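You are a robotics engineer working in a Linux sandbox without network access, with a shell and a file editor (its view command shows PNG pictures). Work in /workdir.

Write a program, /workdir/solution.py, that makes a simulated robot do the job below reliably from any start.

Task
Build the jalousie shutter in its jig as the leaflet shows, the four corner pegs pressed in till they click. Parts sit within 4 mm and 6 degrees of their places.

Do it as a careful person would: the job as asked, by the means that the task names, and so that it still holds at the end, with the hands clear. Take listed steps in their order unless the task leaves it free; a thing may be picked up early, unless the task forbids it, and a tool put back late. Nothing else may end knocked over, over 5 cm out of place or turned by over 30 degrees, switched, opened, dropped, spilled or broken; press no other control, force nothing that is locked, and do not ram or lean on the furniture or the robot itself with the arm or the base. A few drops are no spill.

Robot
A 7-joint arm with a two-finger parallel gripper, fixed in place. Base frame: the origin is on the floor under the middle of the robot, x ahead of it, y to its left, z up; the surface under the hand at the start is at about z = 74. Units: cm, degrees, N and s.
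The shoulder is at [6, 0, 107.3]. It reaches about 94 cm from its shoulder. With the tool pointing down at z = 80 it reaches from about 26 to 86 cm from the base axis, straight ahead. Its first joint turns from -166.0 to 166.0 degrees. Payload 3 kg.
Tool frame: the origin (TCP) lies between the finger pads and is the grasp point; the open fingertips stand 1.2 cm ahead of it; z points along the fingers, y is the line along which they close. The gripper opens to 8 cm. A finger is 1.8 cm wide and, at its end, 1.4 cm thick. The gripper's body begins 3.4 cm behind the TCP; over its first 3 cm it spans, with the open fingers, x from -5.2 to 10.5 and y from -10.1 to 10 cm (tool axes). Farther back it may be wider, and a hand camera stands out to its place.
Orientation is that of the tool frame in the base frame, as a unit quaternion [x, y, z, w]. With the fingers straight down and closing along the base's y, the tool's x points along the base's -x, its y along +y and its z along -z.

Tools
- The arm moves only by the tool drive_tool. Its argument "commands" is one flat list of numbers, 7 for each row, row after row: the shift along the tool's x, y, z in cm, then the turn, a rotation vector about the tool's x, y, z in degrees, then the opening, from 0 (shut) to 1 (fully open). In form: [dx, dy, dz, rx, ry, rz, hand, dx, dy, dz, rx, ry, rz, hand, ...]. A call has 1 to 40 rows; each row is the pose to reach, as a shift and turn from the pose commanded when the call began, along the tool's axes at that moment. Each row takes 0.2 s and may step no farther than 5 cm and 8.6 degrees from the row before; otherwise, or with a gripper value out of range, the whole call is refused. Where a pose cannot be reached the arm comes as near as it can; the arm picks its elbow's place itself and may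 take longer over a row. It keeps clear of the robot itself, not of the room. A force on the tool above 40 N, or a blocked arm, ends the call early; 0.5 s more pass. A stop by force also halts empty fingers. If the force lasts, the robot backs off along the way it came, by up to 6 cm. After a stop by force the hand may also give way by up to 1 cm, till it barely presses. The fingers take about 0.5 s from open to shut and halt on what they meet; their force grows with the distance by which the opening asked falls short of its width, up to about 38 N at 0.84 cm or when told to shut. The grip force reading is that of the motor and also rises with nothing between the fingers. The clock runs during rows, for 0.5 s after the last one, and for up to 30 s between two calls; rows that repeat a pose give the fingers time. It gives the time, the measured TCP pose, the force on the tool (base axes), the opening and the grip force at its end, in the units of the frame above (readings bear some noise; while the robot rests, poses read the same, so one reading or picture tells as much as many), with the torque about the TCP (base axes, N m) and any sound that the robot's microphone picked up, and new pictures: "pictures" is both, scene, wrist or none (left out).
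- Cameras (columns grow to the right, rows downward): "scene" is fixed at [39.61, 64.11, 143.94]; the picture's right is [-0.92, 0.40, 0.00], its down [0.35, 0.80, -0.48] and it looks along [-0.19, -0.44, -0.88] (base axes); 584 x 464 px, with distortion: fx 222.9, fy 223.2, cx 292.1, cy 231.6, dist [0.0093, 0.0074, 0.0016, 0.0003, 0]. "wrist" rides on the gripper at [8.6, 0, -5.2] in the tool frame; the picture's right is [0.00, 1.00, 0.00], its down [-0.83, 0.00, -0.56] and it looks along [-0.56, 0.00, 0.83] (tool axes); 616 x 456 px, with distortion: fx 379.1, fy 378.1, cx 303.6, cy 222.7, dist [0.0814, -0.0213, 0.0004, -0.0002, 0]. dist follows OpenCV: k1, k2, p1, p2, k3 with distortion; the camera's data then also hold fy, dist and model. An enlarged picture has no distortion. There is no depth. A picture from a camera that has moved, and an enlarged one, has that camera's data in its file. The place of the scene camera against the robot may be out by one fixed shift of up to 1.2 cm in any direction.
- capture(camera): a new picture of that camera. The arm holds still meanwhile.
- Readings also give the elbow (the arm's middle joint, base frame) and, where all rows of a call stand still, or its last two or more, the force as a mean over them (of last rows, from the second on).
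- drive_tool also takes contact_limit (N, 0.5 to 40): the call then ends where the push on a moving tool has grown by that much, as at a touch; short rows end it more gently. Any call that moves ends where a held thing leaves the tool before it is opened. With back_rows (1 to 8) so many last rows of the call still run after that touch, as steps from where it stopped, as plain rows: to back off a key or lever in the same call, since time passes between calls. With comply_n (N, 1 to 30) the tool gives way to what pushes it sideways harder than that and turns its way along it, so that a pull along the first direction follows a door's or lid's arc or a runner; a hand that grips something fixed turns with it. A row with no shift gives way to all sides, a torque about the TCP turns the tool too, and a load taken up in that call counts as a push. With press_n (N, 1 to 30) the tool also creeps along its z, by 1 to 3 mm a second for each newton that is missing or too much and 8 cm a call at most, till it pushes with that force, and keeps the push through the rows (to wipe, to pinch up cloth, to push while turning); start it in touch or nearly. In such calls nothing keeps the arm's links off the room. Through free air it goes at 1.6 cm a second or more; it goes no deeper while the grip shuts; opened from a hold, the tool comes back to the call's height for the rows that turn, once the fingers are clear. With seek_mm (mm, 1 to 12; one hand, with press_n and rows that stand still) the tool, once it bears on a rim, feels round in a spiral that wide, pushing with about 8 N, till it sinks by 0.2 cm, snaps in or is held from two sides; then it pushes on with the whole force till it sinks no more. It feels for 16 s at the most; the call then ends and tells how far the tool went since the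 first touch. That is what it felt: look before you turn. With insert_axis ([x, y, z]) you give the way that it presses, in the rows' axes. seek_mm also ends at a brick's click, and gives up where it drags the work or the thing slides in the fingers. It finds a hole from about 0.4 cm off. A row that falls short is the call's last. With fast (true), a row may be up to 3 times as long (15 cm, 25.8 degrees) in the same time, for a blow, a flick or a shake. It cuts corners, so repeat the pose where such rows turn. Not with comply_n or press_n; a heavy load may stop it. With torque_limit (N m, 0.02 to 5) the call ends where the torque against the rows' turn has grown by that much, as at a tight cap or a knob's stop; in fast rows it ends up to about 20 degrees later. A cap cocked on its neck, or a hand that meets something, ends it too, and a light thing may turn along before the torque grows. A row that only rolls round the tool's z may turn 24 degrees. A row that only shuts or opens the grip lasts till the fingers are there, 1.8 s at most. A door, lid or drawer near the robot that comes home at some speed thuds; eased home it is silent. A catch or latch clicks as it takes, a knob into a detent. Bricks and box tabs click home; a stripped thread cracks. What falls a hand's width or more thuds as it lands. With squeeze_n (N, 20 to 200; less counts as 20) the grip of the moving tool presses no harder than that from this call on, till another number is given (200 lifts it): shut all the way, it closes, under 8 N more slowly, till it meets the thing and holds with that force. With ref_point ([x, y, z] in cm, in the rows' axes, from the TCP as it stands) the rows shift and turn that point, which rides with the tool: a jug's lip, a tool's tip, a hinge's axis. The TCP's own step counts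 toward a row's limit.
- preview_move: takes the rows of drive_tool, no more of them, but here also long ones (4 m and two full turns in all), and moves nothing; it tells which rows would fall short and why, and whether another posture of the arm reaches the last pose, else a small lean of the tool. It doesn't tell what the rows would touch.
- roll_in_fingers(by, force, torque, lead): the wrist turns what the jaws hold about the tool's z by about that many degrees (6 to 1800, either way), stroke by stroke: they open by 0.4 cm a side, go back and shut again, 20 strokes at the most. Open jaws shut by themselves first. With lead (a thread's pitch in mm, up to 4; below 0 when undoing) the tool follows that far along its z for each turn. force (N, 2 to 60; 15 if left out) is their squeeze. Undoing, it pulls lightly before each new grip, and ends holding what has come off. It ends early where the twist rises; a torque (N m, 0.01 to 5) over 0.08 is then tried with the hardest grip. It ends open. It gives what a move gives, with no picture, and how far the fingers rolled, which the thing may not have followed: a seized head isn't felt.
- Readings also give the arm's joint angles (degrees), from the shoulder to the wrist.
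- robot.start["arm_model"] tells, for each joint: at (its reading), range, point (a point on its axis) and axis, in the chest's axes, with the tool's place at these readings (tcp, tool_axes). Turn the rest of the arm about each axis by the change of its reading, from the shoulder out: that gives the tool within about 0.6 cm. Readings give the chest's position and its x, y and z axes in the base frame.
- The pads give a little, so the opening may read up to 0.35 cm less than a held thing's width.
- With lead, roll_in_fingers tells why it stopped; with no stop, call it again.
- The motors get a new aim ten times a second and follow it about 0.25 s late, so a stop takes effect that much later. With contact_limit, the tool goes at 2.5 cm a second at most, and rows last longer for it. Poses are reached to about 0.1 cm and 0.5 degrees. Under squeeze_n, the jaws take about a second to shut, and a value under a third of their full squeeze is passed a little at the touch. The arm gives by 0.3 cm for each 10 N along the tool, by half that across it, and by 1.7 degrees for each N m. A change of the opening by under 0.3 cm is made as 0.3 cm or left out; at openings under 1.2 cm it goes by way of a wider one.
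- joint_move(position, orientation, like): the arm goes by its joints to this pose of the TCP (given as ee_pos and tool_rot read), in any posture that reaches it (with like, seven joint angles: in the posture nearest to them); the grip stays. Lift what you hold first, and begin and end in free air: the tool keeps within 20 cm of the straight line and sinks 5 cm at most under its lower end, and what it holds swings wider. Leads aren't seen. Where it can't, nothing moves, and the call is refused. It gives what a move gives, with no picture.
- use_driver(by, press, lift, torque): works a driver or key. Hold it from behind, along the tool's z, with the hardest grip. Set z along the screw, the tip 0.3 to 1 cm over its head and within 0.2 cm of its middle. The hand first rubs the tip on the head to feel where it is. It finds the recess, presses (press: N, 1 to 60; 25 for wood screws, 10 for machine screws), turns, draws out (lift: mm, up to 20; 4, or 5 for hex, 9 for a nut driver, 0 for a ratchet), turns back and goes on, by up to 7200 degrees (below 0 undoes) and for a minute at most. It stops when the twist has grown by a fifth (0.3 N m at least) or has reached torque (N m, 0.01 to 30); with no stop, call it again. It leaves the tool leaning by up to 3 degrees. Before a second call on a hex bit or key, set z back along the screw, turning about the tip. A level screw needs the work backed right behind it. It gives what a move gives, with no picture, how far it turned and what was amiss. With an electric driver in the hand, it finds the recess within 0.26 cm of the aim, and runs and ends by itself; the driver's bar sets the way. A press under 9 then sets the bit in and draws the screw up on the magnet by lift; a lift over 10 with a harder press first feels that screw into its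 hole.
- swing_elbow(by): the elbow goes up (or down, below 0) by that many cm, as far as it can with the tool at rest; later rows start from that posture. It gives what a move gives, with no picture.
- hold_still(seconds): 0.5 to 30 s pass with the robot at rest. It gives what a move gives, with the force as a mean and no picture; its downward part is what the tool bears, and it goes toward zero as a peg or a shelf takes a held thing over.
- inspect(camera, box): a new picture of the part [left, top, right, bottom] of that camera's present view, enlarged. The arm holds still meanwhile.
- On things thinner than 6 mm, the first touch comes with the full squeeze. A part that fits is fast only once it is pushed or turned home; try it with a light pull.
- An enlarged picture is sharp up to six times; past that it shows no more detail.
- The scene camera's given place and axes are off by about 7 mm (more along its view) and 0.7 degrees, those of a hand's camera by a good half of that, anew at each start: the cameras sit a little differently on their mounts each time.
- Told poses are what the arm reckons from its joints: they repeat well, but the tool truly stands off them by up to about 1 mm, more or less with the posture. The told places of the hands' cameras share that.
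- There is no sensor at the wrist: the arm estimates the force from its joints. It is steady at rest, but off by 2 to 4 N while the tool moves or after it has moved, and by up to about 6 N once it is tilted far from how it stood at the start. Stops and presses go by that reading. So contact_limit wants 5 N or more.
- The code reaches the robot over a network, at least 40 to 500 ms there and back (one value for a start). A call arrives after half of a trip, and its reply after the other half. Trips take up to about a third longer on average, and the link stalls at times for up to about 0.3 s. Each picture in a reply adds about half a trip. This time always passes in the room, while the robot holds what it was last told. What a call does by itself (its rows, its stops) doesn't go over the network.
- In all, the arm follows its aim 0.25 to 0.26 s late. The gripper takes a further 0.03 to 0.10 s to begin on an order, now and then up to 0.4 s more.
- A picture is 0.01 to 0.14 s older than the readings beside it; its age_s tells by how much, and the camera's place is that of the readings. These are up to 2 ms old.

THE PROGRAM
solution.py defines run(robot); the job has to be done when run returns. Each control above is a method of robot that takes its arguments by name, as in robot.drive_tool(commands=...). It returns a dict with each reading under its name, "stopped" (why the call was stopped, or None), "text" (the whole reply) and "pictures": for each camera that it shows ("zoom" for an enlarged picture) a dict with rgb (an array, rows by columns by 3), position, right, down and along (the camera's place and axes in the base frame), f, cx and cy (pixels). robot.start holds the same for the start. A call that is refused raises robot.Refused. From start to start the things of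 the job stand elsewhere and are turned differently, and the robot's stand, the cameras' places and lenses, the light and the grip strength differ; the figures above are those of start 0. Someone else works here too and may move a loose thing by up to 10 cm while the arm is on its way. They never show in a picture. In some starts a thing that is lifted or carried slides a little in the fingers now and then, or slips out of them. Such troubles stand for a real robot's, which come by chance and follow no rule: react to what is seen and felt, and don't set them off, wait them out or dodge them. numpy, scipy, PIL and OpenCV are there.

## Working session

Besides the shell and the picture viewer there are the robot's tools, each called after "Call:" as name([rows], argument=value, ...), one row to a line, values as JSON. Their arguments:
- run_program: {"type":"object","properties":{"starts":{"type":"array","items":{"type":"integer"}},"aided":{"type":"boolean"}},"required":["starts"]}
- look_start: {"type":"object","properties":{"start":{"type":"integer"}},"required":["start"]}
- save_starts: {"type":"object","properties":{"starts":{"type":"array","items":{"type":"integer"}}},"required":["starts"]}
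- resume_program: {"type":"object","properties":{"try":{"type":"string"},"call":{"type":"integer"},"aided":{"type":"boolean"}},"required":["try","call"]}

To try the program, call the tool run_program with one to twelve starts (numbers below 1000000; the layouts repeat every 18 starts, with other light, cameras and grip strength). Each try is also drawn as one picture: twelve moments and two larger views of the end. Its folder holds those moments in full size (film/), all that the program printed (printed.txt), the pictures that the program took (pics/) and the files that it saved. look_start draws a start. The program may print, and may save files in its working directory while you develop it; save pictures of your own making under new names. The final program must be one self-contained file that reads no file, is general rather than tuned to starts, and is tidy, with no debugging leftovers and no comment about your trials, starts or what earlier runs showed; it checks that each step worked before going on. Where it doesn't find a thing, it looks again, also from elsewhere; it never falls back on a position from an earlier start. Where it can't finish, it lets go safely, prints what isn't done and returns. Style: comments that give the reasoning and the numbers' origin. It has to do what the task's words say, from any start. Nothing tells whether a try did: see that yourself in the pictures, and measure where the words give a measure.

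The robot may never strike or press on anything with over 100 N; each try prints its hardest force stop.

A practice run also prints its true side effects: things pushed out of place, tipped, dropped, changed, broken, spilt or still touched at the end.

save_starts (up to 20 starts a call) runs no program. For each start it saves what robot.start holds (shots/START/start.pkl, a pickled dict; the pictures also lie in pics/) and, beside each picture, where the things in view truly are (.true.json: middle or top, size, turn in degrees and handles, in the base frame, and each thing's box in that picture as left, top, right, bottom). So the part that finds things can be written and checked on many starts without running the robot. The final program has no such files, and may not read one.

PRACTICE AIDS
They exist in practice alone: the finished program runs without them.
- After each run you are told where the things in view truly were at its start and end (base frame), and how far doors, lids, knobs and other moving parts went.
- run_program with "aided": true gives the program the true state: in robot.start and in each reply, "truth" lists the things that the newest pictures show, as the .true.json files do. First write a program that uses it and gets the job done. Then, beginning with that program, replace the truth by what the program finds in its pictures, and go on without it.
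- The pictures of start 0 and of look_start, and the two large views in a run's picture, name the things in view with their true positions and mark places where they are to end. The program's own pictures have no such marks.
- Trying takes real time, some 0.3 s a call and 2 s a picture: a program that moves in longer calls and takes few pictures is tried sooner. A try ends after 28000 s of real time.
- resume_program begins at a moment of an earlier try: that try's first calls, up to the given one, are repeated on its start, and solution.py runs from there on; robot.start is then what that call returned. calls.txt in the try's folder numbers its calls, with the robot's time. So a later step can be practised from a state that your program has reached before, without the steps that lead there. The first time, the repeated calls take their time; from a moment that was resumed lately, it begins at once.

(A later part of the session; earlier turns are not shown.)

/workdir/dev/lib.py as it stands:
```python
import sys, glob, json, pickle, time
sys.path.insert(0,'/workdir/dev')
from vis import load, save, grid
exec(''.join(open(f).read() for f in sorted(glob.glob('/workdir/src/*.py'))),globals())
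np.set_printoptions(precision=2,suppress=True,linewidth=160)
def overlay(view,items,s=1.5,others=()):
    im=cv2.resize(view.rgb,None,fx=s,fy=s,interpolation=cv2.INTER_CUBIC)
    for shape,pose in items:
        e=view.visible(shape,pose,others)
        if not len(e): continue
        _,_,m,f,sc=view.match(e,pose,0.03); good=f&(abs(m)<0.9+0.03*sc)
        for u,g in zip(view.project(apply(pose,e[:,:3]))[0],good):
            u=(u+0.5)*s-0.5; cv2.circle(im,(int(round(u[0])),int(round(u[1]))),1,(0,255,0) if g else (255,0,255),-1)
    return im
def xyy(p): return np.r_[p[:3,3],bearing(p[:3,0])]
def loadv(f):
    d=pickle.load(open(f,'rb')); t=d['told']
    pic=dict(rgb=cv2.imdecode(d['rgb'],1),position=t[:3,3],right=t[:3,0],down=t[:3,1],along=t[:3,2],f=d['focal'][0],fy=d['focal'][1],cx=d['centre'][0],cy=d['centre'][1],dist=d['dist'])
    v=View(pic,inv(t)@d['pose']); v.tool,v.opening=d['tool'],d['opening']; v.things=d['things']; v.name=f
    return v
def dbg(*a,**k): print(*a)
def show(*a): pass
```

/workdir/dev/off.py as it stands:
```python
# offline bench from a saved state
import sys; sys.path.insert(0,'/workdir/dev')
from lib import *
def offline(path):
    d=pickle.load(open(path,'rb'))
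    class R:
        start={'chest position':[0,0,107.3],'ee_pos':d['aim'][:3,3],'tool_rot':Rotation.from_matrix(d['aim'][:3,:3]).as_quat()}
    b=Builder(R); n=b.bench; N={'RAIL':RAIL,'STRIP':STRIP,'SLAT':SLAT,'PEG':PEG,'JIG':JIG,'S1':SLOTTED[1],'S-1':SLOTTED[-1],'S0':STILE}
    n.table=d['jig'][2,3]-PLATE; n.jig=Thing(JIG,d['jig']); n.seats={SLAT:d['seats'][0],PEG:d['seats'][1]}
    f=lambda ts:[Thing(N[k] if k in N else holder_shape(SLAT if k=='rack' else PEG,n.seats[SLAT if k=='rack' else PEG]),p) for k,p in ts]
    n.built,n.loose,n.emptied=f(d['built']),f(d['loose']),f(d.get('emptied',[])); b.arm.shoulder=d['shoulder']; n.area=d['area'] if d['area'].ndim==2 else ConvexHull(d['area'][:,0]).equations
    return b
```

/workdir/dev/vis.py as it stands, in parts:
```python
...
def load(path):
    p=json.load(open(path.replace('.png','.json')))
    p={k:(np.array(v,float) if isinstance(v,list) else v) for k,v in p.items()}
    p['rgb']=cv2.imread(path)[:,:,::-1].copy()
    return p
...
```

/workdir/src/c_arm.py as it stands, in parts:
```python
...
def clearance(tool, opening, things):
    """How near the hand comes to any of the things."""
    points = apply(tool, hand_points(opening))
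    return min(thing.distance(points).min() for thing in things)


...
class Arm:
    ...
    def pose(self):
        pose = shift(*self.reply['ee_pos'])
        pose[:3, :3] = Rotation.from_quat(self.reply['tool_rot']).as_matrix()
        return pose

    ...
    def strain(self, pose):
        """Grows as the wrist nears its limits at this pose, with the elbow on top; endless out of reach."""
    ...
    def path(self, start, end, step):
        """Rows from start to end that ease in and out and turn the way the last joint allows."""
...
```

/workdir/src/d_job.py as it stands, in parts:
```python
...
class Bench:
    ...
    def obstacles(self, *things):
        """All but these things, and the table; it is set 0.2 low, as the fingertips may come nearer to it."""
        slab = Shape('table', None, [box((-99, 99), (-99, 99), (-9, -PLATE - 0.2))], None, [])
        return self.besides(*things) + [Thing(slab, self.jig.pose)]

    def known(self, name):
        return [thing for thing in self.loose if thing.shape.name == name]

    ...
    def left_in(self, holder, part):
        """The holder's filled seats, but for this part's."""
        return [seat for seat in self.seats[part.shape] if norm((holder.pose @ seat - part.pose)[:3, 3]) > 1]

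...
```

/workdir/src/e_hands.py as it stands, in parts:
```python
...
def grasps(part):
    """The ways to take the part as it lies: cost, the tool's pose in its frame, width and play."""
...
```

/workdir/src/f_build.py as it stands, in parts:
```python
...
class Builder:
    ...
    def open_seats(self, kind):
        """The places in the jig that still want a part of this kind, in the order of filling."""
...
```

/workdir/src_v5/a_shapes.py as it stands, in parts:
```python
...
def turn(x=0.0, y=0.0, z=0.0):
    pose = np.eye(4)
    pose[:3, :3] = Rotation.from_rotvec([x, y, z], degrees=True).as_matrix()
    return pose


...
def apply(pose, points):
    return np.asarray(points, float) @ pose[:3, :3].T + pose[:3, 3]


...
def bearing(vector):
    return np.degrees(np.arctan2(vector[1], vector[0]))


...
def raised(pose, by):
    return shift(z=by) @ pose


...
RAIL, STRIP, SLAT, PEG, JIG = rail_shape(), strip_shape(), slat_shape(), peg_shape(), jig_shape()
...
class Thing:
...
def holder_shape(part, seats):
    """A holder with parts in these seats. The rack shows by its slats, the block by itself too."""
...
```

```bash
cd /workdir && cat > /tmp/t1.py <<'E'
import sys; sys.path.insert(0,'/workdir/dev')
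from off import *
b=offline('/workdir/runs/043_start12/state16.pkl'); n=b.bench; h=b.hands
holder=n.known('block')[0]
part=Thing(PEG,holder.pose@n.seats[PEG][0]); seat=b.open_seats(PEG)[0]
places=[raised(seat,2.25)@turn(z=y) for y in range(0,360,45)]
others=n.obstacles(holder)+[Thing(holder_shape(PEG,n.left_in(holder,part)),holder.pose)]
for c,g,w,p in sorted(grasps(part),key=lambda w:w[0])[:24:3]:
    t=part.pose@g
    print(c,w,p,round(b.arm.strain(t),1),round(clearance(t,w+2*p,others),2),[(round(b.arm.strain(n.jig.pose@pl@g),1),round(clearance(n.jig.pose@pl@g,w+2*p,others),2)) for pl in places[:3]])
    print('   ',[(o.shape.name,round(clearance(t,w+2*p,[o]),2)) for o in others if clearance(t,w+2*p,[o])<0.5])
E
python3 /tmp/t1.py; diff src_v3/e_hands.py src/e_hands.py | head -120
```

```text
0.0 0.8 0.8 0.8 0.3 [(inf, np.float64(0.35)), (inf, np.float64(0.35)), (inf, np.float64(0.35))]
    [('block', np.float64(0.3))]
0.0 0.8 0.8 1.6 0.3 [(inf, np.float64(0.35)), (inf, np.float64(0.35)), (inf, np.float64(0.35))]
    [('block', np.float64(0.3))]
0.0 0.8 0.8 2.3 -0.1 [(inf, np.float64(0.35)), (inf, np.float64(0.35)), (inf, np.float64(0.35))]
    [('block', np.float64(-0.1))]
0.0 0.8 0.8 inf 0.3 [(inf, np.float64(0.35)), (inf, np.float64(0.35)), (inf, np.float64(0.35))]
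    [('block', np.float64(0.3))]
0.0 0.8 0.8 2.2 0.3 [(inf, np.float64(0.35)), (inf, np.float64(0.35)), (inf, np.float64(0.35))]
    [('block', np.float64(0.3))]
0.0 0.8 0.8 1.4 0.3 [(inf, np.float64(0.35)), (inf, np.float64(0.35)), (inf, np.float64(0.35))]
    [('block', np.float64(0.3))]
0.0 0.8 0.8 0.7 -0.1 [(inf, np.float64(0.35)), (inf, np.float64(0.35)), (inf, np.float64(0.35))]
    [('block', np.float64(-0.1))]
0.0 0.8 0.8 0.1 0.3 [(inf, np.float64(0.35)), (inf, np.float64(0.35)), (inf, np.float64(0.35))]
    [('block', np.float64(0.3))]
19,20c19,20
< GRIPS = {'rail': Grip((2.5, 3.5, 4.5, 1.5, 5.5, 0), (2.0, 1.3), (0.5, 0.25), LONG),
<          'stile': Grip((0, 1, -1, 2, -2, 3.5, 5, 7, 9, 11), (2.0, 1.3), (0.5, 0.25), LONG),
---
> GRIPS = {'rail': Grip((2.5, 3.5, 4.5, 1.5, 5.5, 0), (2.0, 1.3, 0.9), (0.5, 0.25), LONG),
>          'stile': Grip((0, 1, -1, 2, -2, 3.5, 5, 7, 9, 11), (2.0, 1.3, 0.9), (0.5, 0.25), LONG),
44a45,46
>     # A peg is round, so it can be taken from any side, but the pads' groove wants it upright.
>     yaws, leans = (range(0, 360, 15), [0]) if part.shape is PEG else ((0, 180), range(-24, 25, 4))
46c48
<             (0, 180), range(-24, 25, 4), *map(enumerate, (grip.offsets, grip.bites, plays))):
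---
>             yaws, leans, *map(enumerate, (grip.offsets, grip.bites, plays))):
55a58
>         self.blocked = []        # poses of the tool where the fingers didn't get round a part
63,69c66,80
<         """Grows where the hand is cramped or its last joint nears a limit; endless where it can't go."""
<         room = clearance(tool, opening, others) if self.arm.reaches(tool) else -1.0
<         return np.inf if room < -0.1 else 40 * max(0.0, ROOM - room) + abs(self.arm.twist(tool) + 30) / 60
< 
<     def plan(self, part, places, others):
<         """The best of the part's grasps, with the one of the places that it serves best."""
<         least, best = np.inf, None
---
>         """Grows where the hand is cramped or the wrist strained; endless where it can't go."""
>         strain = self.arm.strain(tool)
>         room = clearance(tool, opening, others) if strain < np.inf else -1.0
>         tries = sum(norm(tool[:3, 3] - pose[:3, 3]) < 1.5 and abs(tool[:3, 1] @ pose[:3, 1]) > 0.93 for pose in self.blocked)
>         if room < -0.1 or tries > 1:
>             return np.inf
>         return 40 * max(0.0, ROOM - room) + strain + 10 * tries
> 
>     def plan(self, part, places, holder=None):
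>         """The least cost of bringing the part to one of the places, with its grasp, width, play and place."""
>         others = self.bench.obstacles(holder or part)
>         if holder:
>             # The next slat doesn't count: it stands loosely, and leans away from the finger.
>             others.append(Thing(holder_shape(part.shape, self.bench.left_in(holder, part) * (part.shape is PEG)), holder.pose))
>         best = (np.inf,)
71c82
<             if cost < least:
---
>             if cost < best[0]:
74c85
<                 if cost < least:
---
>                 if cost < best[0]:
76,80c87
<                     if total < least:
<                         least, best = total, (grasp, width, play, place)
<         if not best:
<             raise Mishap(f'the fingers can not get at the {part.shape.name}')
<         dbg('plan', part.shape.name, round(least, 1), 'grasp', best[0][:3, 3], 'lean', tilt_and_heading(best[0])[0], best[1:3], loud=least > 9)  #DBG
---
>                     best = (total, grasp, width, play, place) if total < best[0] else best
83,85c90,94
<     def take(self, part, places, holder=None):
<         """Lifts the part, which may stand in a holder. Gives the one of the places to bring it to."""
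<         arm, bench, name = self.arm, self.bench, part.shape.name
---
>     def take(self, parts, places_for, holder=None):
>         """Lifts the handiest of the parts, which may stand in a holder. Gives the place to bring it to."""
>         arm, bench, name = self.arm, self.bench, parts[0].shape.name
>         part, (cost, *way) = min(((part, self.plan(part, places_for(part.shape), holder)) for part in parts),
>                                  key=lambda pair: pair[1][0] + 0.3 * norm(pair[0].pose[:3, 3] - bench.jig.pose[:3, 3]))
86a96,100
>         if not way:
>             self.drag(source)
>             raise Mishap(f'the fingers could not get at the {name}')
>         grasp, width, play, place = way
>         dbg('plan', name, round(cost, 1), 'grasp', grasp[:3, 3], 'lean', tilt_and_heading(grasp), way[1:3], loud=cost > 7)  #DBG
88,89c102
<             seat = inv(holder.pose) @ part.pose
<             left = [other for other in bench.seats[part.shape] if not np.allclose(other, seat, atol=0.1)]
---
>             seat, left = inv(holder.pose) @ part.pose, bench.left_in(holder, part)
91,92d103
<         others = bench.obstacles(source) + (rest if holder else [])
<         grasp, width, play, place = self.plan(part, places, others)
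110a122
>             self.blocked.append(backed_off(0))
118a131,136
>         self.lift(part, grasp)
>         return place
> 
>     def lift(self, part, grasp):
>         """Lifts the part that has been gripped so; if need be, it is put back as it is given here."""
>         arm = self.arm
123d140
<         return place
134c151,152
<         pose = refine([view], shape, last, grip.spread, others, CLOSE_FIT, settled)
---
>         spread = np.array(grip.spread)[[0, 2, 1, 3, 5, 4] if abs(load.pose[1, 2]) > 0.7 else slice(6)]      # held on its side
>         pose = refine([view], shape, last, spread, others, CLOSE_FIT, settled)
144c162
<                 slid = refine([view], shape, slid, grip.spread, others, CLOSE_FIT)
---
>                 slid = refine([view], shape, slid, spread, others, CLOSE_FIT)
195,197c213,214
<     def set_down(self, place):
<         """Lowers the load at this place till it touches, and lets it go."""
<         arm, bench = self.arm, self.bench
---
>     def lower(self, place):
>         """Brings the load to this place, and down till it touches."""
200,202c217,222
<         arm.move(shift(*(3 * way_out(goal))) @ goal, exact=True, contact_limit=10)
<         arm.feel(raised(goal, -0.2), 6.0)
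<         self.release(arm.reply['opening'] + 1.0)
---
>         self.arm.move(raised(goal, 3.0), exact=True, contact_limit=10)
>         self.arm.feel(raised(goal, -0.2), 6.0)
> 
>     def set_down(self, place):
>         self.lower(place)
>         self.release(self.arm.reply['opening'] + 1.0)
213c233,306
<     # -- Parts that have fallen over -------------------------------------------------------
---
```

```bash
cd /workdir && grep -n "def reaches" -A10 src_v3/c_arm.py; for s in 7 8 9; do awk '/=== step 15/,/=== step 16/' runs/023_start$s/log.txt | grep -E "t=|plan" | cut -c1-170 | sed -n '1p;7,12p'; echo; done; python3 - <<'E'
import pickle,glob
d=pickle.load(open(sorted(glob.glob('/workdir/shots/*/start.pkl'))[0],'rb'))
print(d['arm_model'])
E
```

```text
68:    def reaches(self, pose):
69-        # The last joint lies 20.7 behind the TCP and 8.8 beside the wrist's centre, which the arm
70-        # holds easily from 28 to 69.5 from the shoulder.
71-        flange = pose[:3, 3] - 20.7 * pose[:3, 2] - self.shoulder
72-        stretch = np.hypot(norm(flange[:2]) - 8.8, flange[2])
73-        return 28 < stretch < 69.5 and -190 < self.twist(pose) < 106
74-
75-    def drive(self, poses, **options):
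76-        """Runs through the poses, one a row. Tells whether it got there without a stop."""
77-        rows = [np.r_[offset(self.aim, pose), self.asked / FULL_OPENING] for pose in poses]
78-        try:
plan peg 2.1 grasp [0.   0.   0.86] lean [ 0. -4.  0.] (0.8, 0.8)
  t=552.4 [36.27 72.17 85.6 ] miss [ 0.03 -0.01  0.03  0.27  0.   -0.04] F [-0.3, 0.0, 0.5] op 0.73 29.1 j [ 53  59  23  64 -21  58 -15] {'pictures': 'wrist'}  
  t=554.5 [36.3  72.13 84.19] miss [-0.04  0.02  0.04 -0.32 -0.05 -0.03] F [0.7, 0.7, 0.4] op 0.73 29.0 j [ 53  60  22  64 -21  56 -14] {'pictures': 'wrist'}  
  t=556.3 [36.28 72.31 83.93] miss [ 0.08 -0.02  0.01  0.09  0.19 -0.38] F [2.0, 0.9, -0.4] op 0.73 28.6 j [ 53  60  22  63 -21  56 -14] {}  
  t=558.5 [36.27 72.26 81.56] miss [ 0.04 -0.03  0.14  0.03  0.1   0.19] F [1.2, -0.9, 2.8] op 0.73 29.8 j [ 54  63  22  62 -22  55 -15] {'contact_limit': 10}  
  t=559.9 [36.28 72.28 81.46] miss [ 0.03  0.01 -0.05 -0.04  0.11  0.03] F [1.1, 0.4, 0.3] op 2.63 0.1 j [ 54  63  22  62 -22  55 -15] {}  
  t=561.5 [36.3  72.29 85.89] miss [ 0.03  0.02 -0.1  -0.03  0.08  0.02] F [1.2, -0.6, 1.2] op 2.63 0.0 j [ 53  59  23  63 -21  58 -15] {}  

plan peg 1.9 grasp [0.   0.   0.86] lean [ 0. -4.  0.] (0.8, 0.8)
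  t=590.4 [36.22 72.18 85.45] miss [ 0.04 -0.02  0.06  0.27  0.27  0.  ] F [-1.3, 0.7, 1.2] op 0.7 45.0 j [ 51  59  26  64 -24  58 -13] {'pictures': 'wrist'}  
  t=592.8 [36.2  72.1  83.98] miss [-0.05 -0.02  0.07 -0.05  0.16  0.08] F [-0.9, 1.0, 1.0] op 0.7 45.2 j [ 52  60  25  64 -24  56 -13] {'pictures': 'wrist'}  
  t=594.7 [36.23 72.25 83.64] miss [ 0.04  0.02 -0.05 -0.1   0.14 -0.18] F [-0.4, 1.1, 0.9] op 0.7 44.8 j [ 52  61  25  63 -24  56 -13] {}  
  t=596.9 [36.2  72.26 81.34] miss [ 0.07 -0.01  0.15 -0.18  0.06 -0.17] F [-0.1, 0.9, 5.2] op 0.7 45.1 j [ 52  64  24  62 -24  55 -13] {'contact_limit': 10}  
  t=598.6 [36.19 72.25 81.24] miss [ 0.01 -0.02 -0.05 -0.06  0.07 -0.04] F [0.4, 1.9, 1.9] op 2.62 0.0 j [ 52  64  24  62 -24  55 -13] {}  
  t=600.3 [36.2  72.27 85.69] miss [ 0.02 -0.   -0.09 -0.04  0.05 -0.03] F [-0.3, 0.5, 1.4] op 2.62 0.0 j [ 52  59  25  64 -24  58 -13] {}  

plan peg 2.4 grasp [0.   0.   0.86] lean [ 0. -4.  0.] (0.8, 0.8)
  t=586.0 [36.26 72.07 85.4 ] miss [ 0.01 -0.05  0.13  0.31  0.22 -0.27] F [1.8, -0.6, -1.0] op 0.72 35.2 j [ 51  59  26  64 -24  58 -13] {'pictures': 'wrist'}  
  t=588.3 [36.34 72.18 83.89] miss [0.03 0.03 0.08 0.32 0.24 0.13] F [-0.3, 0.5, 0.1] op 0.72 35.2 j [ 51  61  26  63 -24  57 -14] {'pictures': 'wrist'}  
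  t=590.2 [36.35 72.18 83.62] miss [ 0.03  0.    0.03  0.03 -0.09 -0.  ] F [-0.3, -1.2, -1.7] op 0.72 34.9 j [ 52  61  25  63 -24  57 -13] {}  
  t=592.5 [36.28 72.19 81.32] miss [ 0.05 -0.07  0.23 -0.13 -0.09  0.  ] F [-0.2, -3.1, 2.4] op 0.72 34.8 j [ 52  64  24  62 -25  55 -13] {'contact_limit': 10}  
  t=594.0 [36.29 72.16 81.12] miss [-0.03 -0.01 -0.18 -0.01  0.07 -0.04] F [0.7, -1.2, -1.0] op 2.62 0.1 j [ 52  64  24  62 -25  55 -13] {}  
  t=595.6 [36.36 72.15 85.58] miss [-0.03  0.06 -0.17  0.15  0.05 -0.03] F [-0.9, 0.1, -1.6] op 2.62 0.0 j [ 51  59  25  64 -24  58 -13] {}  

{'at': [75.37, -17.14, 1.27, 139.39, 0.34, 57.54, 76.24], 'range': [[-164.0, 164.0], [-99.0, 99.0], [-164.0, 164.0], [6.0, 174.0], [-164.0, 164.0], [-33.0, 179.0], [-209.0, 119.0]], 'point': [[6.0, 0.0, 0.0], [6.0, 0.0, 0.0], [3.65, -9.01, 30.2], [5.46, -1.34, 32.63], [14.11, 34.51, 19.11], [14.11, 34.51, 19.11], [16.2, 43.1, 8.44]], 'axis': [[0.0, 0.0, 1.0], [-0.9676, 0.2526, 0.0], [-0.0744, -0.2851, 0.9556], [-0.9727, 0.2321, -0.0065], [0.1997, 0.8217, -0.5338], [-0.9719, 0.2352, -0.0015], [0.0023, 0.0031, -1.0]], 'slides': [False, False, False, False, False, False, False], 'tcp': [16.23, 43.13, -1.56], 'tool_axes': [[-1.0, -0.0027, -0.0023], [-0.0027, 1.0, 0.0031], [0.0023, 0.0031, -1.0]]}
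```

```bash
cd /workdir && for s in 7 8 9 10 11; do awk '/=== step 15/,/=== step 16/' runs/023_start$s/log.txt | grep -E "plan|tight|slid|peg|line up" | cut -c1-130; echo; done
```

```text
=== step 15 peg 536.3 state 15
plan peg 2.1 grasp [0.   0.   0.86] lean [ 0. -4.  0.] (0.8, 0.8)
track peg [ 0.03  0.   -0.01 -0.   -0.   -0.01] 0.96
tight [ 0.01 -0.    0.1  -0.04  0.01  0.  ] 0.96
tight [ 0.   -0.    0.1  -0.01  0.01  0.  ] 0.98
tight [ 0.   -0.    0.1   0.01  0.01  0.  ] 1.0
line up [-0.05 -0.   -0.   -0.25  0.12  0.09]
peg 0.15 [1.2, -0.9, 2.8]
tight [ 0.   -0.    0.12 -0.    0.01  0.  ] 1.0
peg in [0.02 0.03 0.14 0.08 0.03 0.25]
peg check [ 0.    0.03  0.03 -0.   -0.    0.  ] 0.89 True
  [ o148_peg ]
=== step 16 peg 571.8 state 16

=== step 15 peg 573.5 state 15
plan peg 1.9 grasp [0.   0.   0.86] lean [ 0. -4.  0.] (0.8, 0.8)
track peg [ 0.02  0.   -0.01 -0.   -0.    0.  ] 0.98
tight [0.01 0.   0.14 0.01 0.02 0.  ] 0.91
slid [ 0.   -0.    0.14  0.01  0.01 -0.  ] 0.91 0.91
tight [0.01 0.01 0.13 0.05 0.02 0.  ] 0.98
tight [ 0.01  0.    0.13  0.01  0.02 -0.  ] 1.0
line up [-0.07 -0.    0.05 -0.14 -0.    0.06]
peg 0.15 [-0.1, 0.9, 5.2]
tight [ 0.01 -0.    0.14  0.    0.01 -0.  ] 1.0
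peg in [ 0.    0.03  0.12 -0.13  0.05 -0.17]
peg check [ 0.    0.01 -0.03 -0.   -0.   -0.  ] 0.88 True
  [ o148_peg ]
=== step 16 peg 611.1 state 16

=== step 15 peg 569.3 state 15
plan peg 2.4 grasp [0.   0.   0.86] lean [ 0. -4.  0.] (0.8, 0.8)
track peg [ 0.01  0.    0.   -0.   -0.    0.  ] 0.95
tight [ 0.01 -0.04  0.17  0.    0.02 -0.  ] 1.0
tight [ 0.01 -0.04  0.17 -0.01  0.02 -0.  ] 0.98
tight [ 0.01 -0.03  0.17  0.02  0.02 -0.  ] 1.0
line up [-0.01 -0.01  0.03  0.29 -0.05  0.19]
peg 0.23 [-0.2, -3.1, 2.4]
tight [ 0.01 -0.03  0.17  0.01  0.02  0.  ] 1.0
peg in [-0.01  0.05  0.19 -0.1   0.21  0.07]
peg check [ 0.    0.04 -0.01 -0.01 -0.    0.  ] 0.84 True
  [ o151_peg ]
=== step 16 peg 606.2 state 16

=== step 15 peg 567.8 state 16
plan peg 1.9 grasp [0.   0.   0.86] lean [ 0. -4.  0.] (0.8, 0.8)
track peg [ 0.02  0.   -0.02 -0.   -0.   -0.03] 0.8
tight [ 0.01 -0.    0.18 -0.01  0.03 -0.  ] 0.81
slid [ 0.   -0.    0.19 -0.01  0.01  0.  ] 0.81 0.81
tight [0.01 0.   0.17 0.03 0.03 0.  ] 0.83
slid [0.01 0.   0.18 0.02 0.03 0.  ] 0.83 0.85
tight [ 0.01  0.    0.18  0.02  0.03 -0.  ] 0.98
line up [ 0.   -0.03  0.11  0.2   0.15  0.04]
peg 0.12 [-0.1, -1.9, 4.4]
tight [ 0.01 -0.    0.19 -0.    0.02 -0.  ] 0.91
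slid [0.01 0.   0.19 0.02 0.03 0.  ] 0.91 0.91
peg in [ 0.03  0.01  0.08 -0.19 -0.11 -0.11]
peg check [ 0.    0.02  0.08 -0.   -0.    0.  ] 0.65 True
  [ o151_peg ]
=== step 16 peg 603.8 state 17

=== step 15 peg 630.0 state 16
plan peg 2.1 grasp [0.   0.   0.86] lean [ 0. -4.  0.] (0.8, 0.8)
track peg [ 0.01  0.   -0.   -0.   -0.   -0.02] 0.95
tight [ 0.   -0.01  0.1  -0.02  0.01 -0.  ] 1.0
tight [ 0.   -0.    0.1   0.03  0.01 -0.  ] 0.98
tight [ 0.   -0.    0.1   0.03  0.01 -0.  ] 0.96
line up [ 0.01  0.06 -0.01  0.15  0.1   0.05]
peg 0.16 [0.8, -0.9, 3.2]
tight [ 0.   -0.01  0.1   0.    0.01 -0.  ] 0.97
peg in [-0.04 -0.03  0.12  0.08  0.1  -0.14]
peg check [-0.   -0.02 -0.08  0.   -0.   -0.  ] 0.96 True
  [ o150_peg ]
=== step 16 peg 671.5 state 17
```

```bash
cd /workdir && cat > /tmp/t2.py <<'E'
import sys,glob; sys.path.insert(0,'/workdir/dev')
from off import *
for d in sorted(glob.glob('/workdir/runs/0[24][13]_start*')):
    f=sorted(glob.glob(d+'/state*.pkl'))
    if not f: continue
    s=pickle.load(open(f[0],'rb')); J=s['jig']; sh=s['shoulder']
    r=[]
    for e in (-1,1):
        p=apply(J,(e*15.3,8.6,6.4))+20.7*Z-sh
        r.append(round(np.hypot(norm(p[:2])-8.8,p[2]),2))
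    print(d[-12:],J[:3,3].round(1),round(bearing(J[:3,0])),sh.round(1),r)
E
python3 /tmp/t2.py; grep -h "swing" runs/043_start1*/log.txt | wc -l; for s in 12 13 14 15 16 17; do grep -h "swing" runs/043_start$s/log.txt | cut -c1-140; echo; done
```

```text
s/021_start1 [41.  55.3 75. ] -45 [  6.    0.  107.3] [np.float64(69.64), np.float64(63.84)]
s/021_start3 [41.  55.2 75. ] -45 [  6.    0.  107.3] [np.float64(69.62), np.float64(63.84)]
s/021_start4 [68.   9.9 75. ] -90 [  6.   -0.  107.3] [np.float64(66.42), np.float64(62.25)]
s/021_start5 [40.9 55.1 74.9] -45 [  6.    0.  107.3] [np.float64(69.51), np.float64(63.71)]
/023_start10 [41.  55.2 74.9] -45 [  6.    0.  107.3] [np.float64(69.59), np.float64(63.81)]
/023_start11 [41.  55.2 74.9] -45 [  6.    0.  107.3] [np.float64(69.59), np.float64(63.8)]
s/023_start6 [41.1 55.2 74.9] -45 [  6.   -0.  107.3] [np.float64(69.64), np.float64(63.86)]
s/023_start7 [41.  55.3 75.2] -45 [  6.    0.  107.3] [np.float64(69.61), np.float64(63.88)]
s/023_start8 [41.  55.3 75. ] -45 [  6.    0.  107.3] [np.float64(69.63), np.float64(63.87)]
s/023_start9 [41.1 55.2 74.9] -45 [  6.   -0.  107.3] [np.float64(69.62), np.float64(63.87)]
s/041_start9 [41.1 55.2 74.9] -45 [  6.   -0.  107.3] [np.float64(69.62), np.float64(63.87)]
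/043_start12 [41.  55.2 74.9] -45 [  6.    0.  107.3] [np.float64(69.61), np.float64(63.84)]
/043_start13 [41.  55.2 75.1] -45 [  6.    0.  107.3] [np.float64(69.57), np.float64(63.83)]
/043_start14 [41.1 55.2 74.8] -45 [  6.   -0.  107.3] [np.float64(69.65), np.float64(63.89)]
/043_start15 [41.1 55.1 74.9] -45 [  6.    0.  107.3] [np.float64(69.59), np.float64(63.81)]
/043_start16 [41.  55.1 74.8] -45 [  6.    0.  107.3] [np.float64(69.55), np.float64(63.78)]
/043_start17 [41.  55.2 75. ] -45 [  6.   -0.  107.3] [np.float64(69.58), np.float64(63.78)]
12
  t=13.1 [26.85 40.78 94.92] miss [ -0.03   0.02  -0.03   0.11 -14.72  -0.04] F [1.1, -0.7, -0.4] op 8.0 0.1 j [ 59  -4   4 144   0  40  17]
  t=139.7 [20.67 66.76 86.36] miss [-0.02 -0.    0.03 -0.21 -0.1   0.  ] F [-0.6, 0.2, -1.1] op 0.0 25.6 j [  75   38    3   95   -2   47 -1

  t=15.1 [27.   41.33 95.03] miss [  0.03   0.03  -0.    -0.2  -14.8   -0.02] F [0.6, 0.3, 1.0] op 8.0 0.0 j [ 60  -4   3 143   0  41  18] {
  t=594.2 [ 35.24  48.8  107.39] miss [ 0.04  0.01 -0.    0.03 25.05 -0.07] F [2.1, -0.6, 1.6] op 8.0 0.1 j [ 46   4  14 114  -1  63 -75] {'

  t=19.7 [37.8  52.71 99.04] miss [-0.04 -0.   -0.01  0.3   0.13  0.25] F [-4.2, -0.4, -1.5] op 7.99 0.1 j [ 57  16   2 109   0  55 -56] {'s
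  t=560.6 [ 35.35  48.73 107.16] miss [ 0.01 -0.    0.04  0.22 24.64  0.15] F [-3.4, 1.2, 0.7] op 7.99 0.2 j [ 45   4  15 114  -1  63 -75] {

  t=24.4 [38.18 52.59 98.98] miss [ 0.02  0.02 -0.02 -0.01  0.21 -0.12] F [0.0, 0.8, -1.7] op 8.0 0.0 j [  55   16    4  109   -1   54 -156]
  t=661.5 [ 35.34  48.64 107.27] miss [ 0.02  0.    0.02 -0.24 24.63 -0.02] F [-0.8, -0.1, -0.4] op 8.0 0.1 j [ 46   4  14 114  -1  62 -75] 

  t=15.3 [26.8  41.17 94.9 ] miss [  0.03   0.03  -0.04  -0.03 -15.14   0.07] F [-0.8, 1.2, -0.8] op 7.99 0.1 j [ 60  -4   3 143   0  41  18
  t=613.3 [ 35.24  48.7  107.13] miss [ 0.01 -0.01  0.02  0.31 24.93  0.16] F [-0.7, 0.7, -2.2] op 7.99 0.0 j [ 46   4  13 114  -1  63 -75] 

  t=13.7 [26.88 41.65 95.02] miss [  0.02  -0.04  -0.01  -0.23 -14.93   0.01] F [-0.9, 0.0, 1.3] op 8.0 0.1 j [ 62  -3   1 142   0  41  18] 
  t=573.2 [ 35.22  48.76 107.25] miss [-0.02 -0.05  0.01 -0.06 25.12 -0.19] F [-1.6, 0.6, -0.3] op 8.0 0.0 j [ 48   4  12 114  -1  62 -75] {
```

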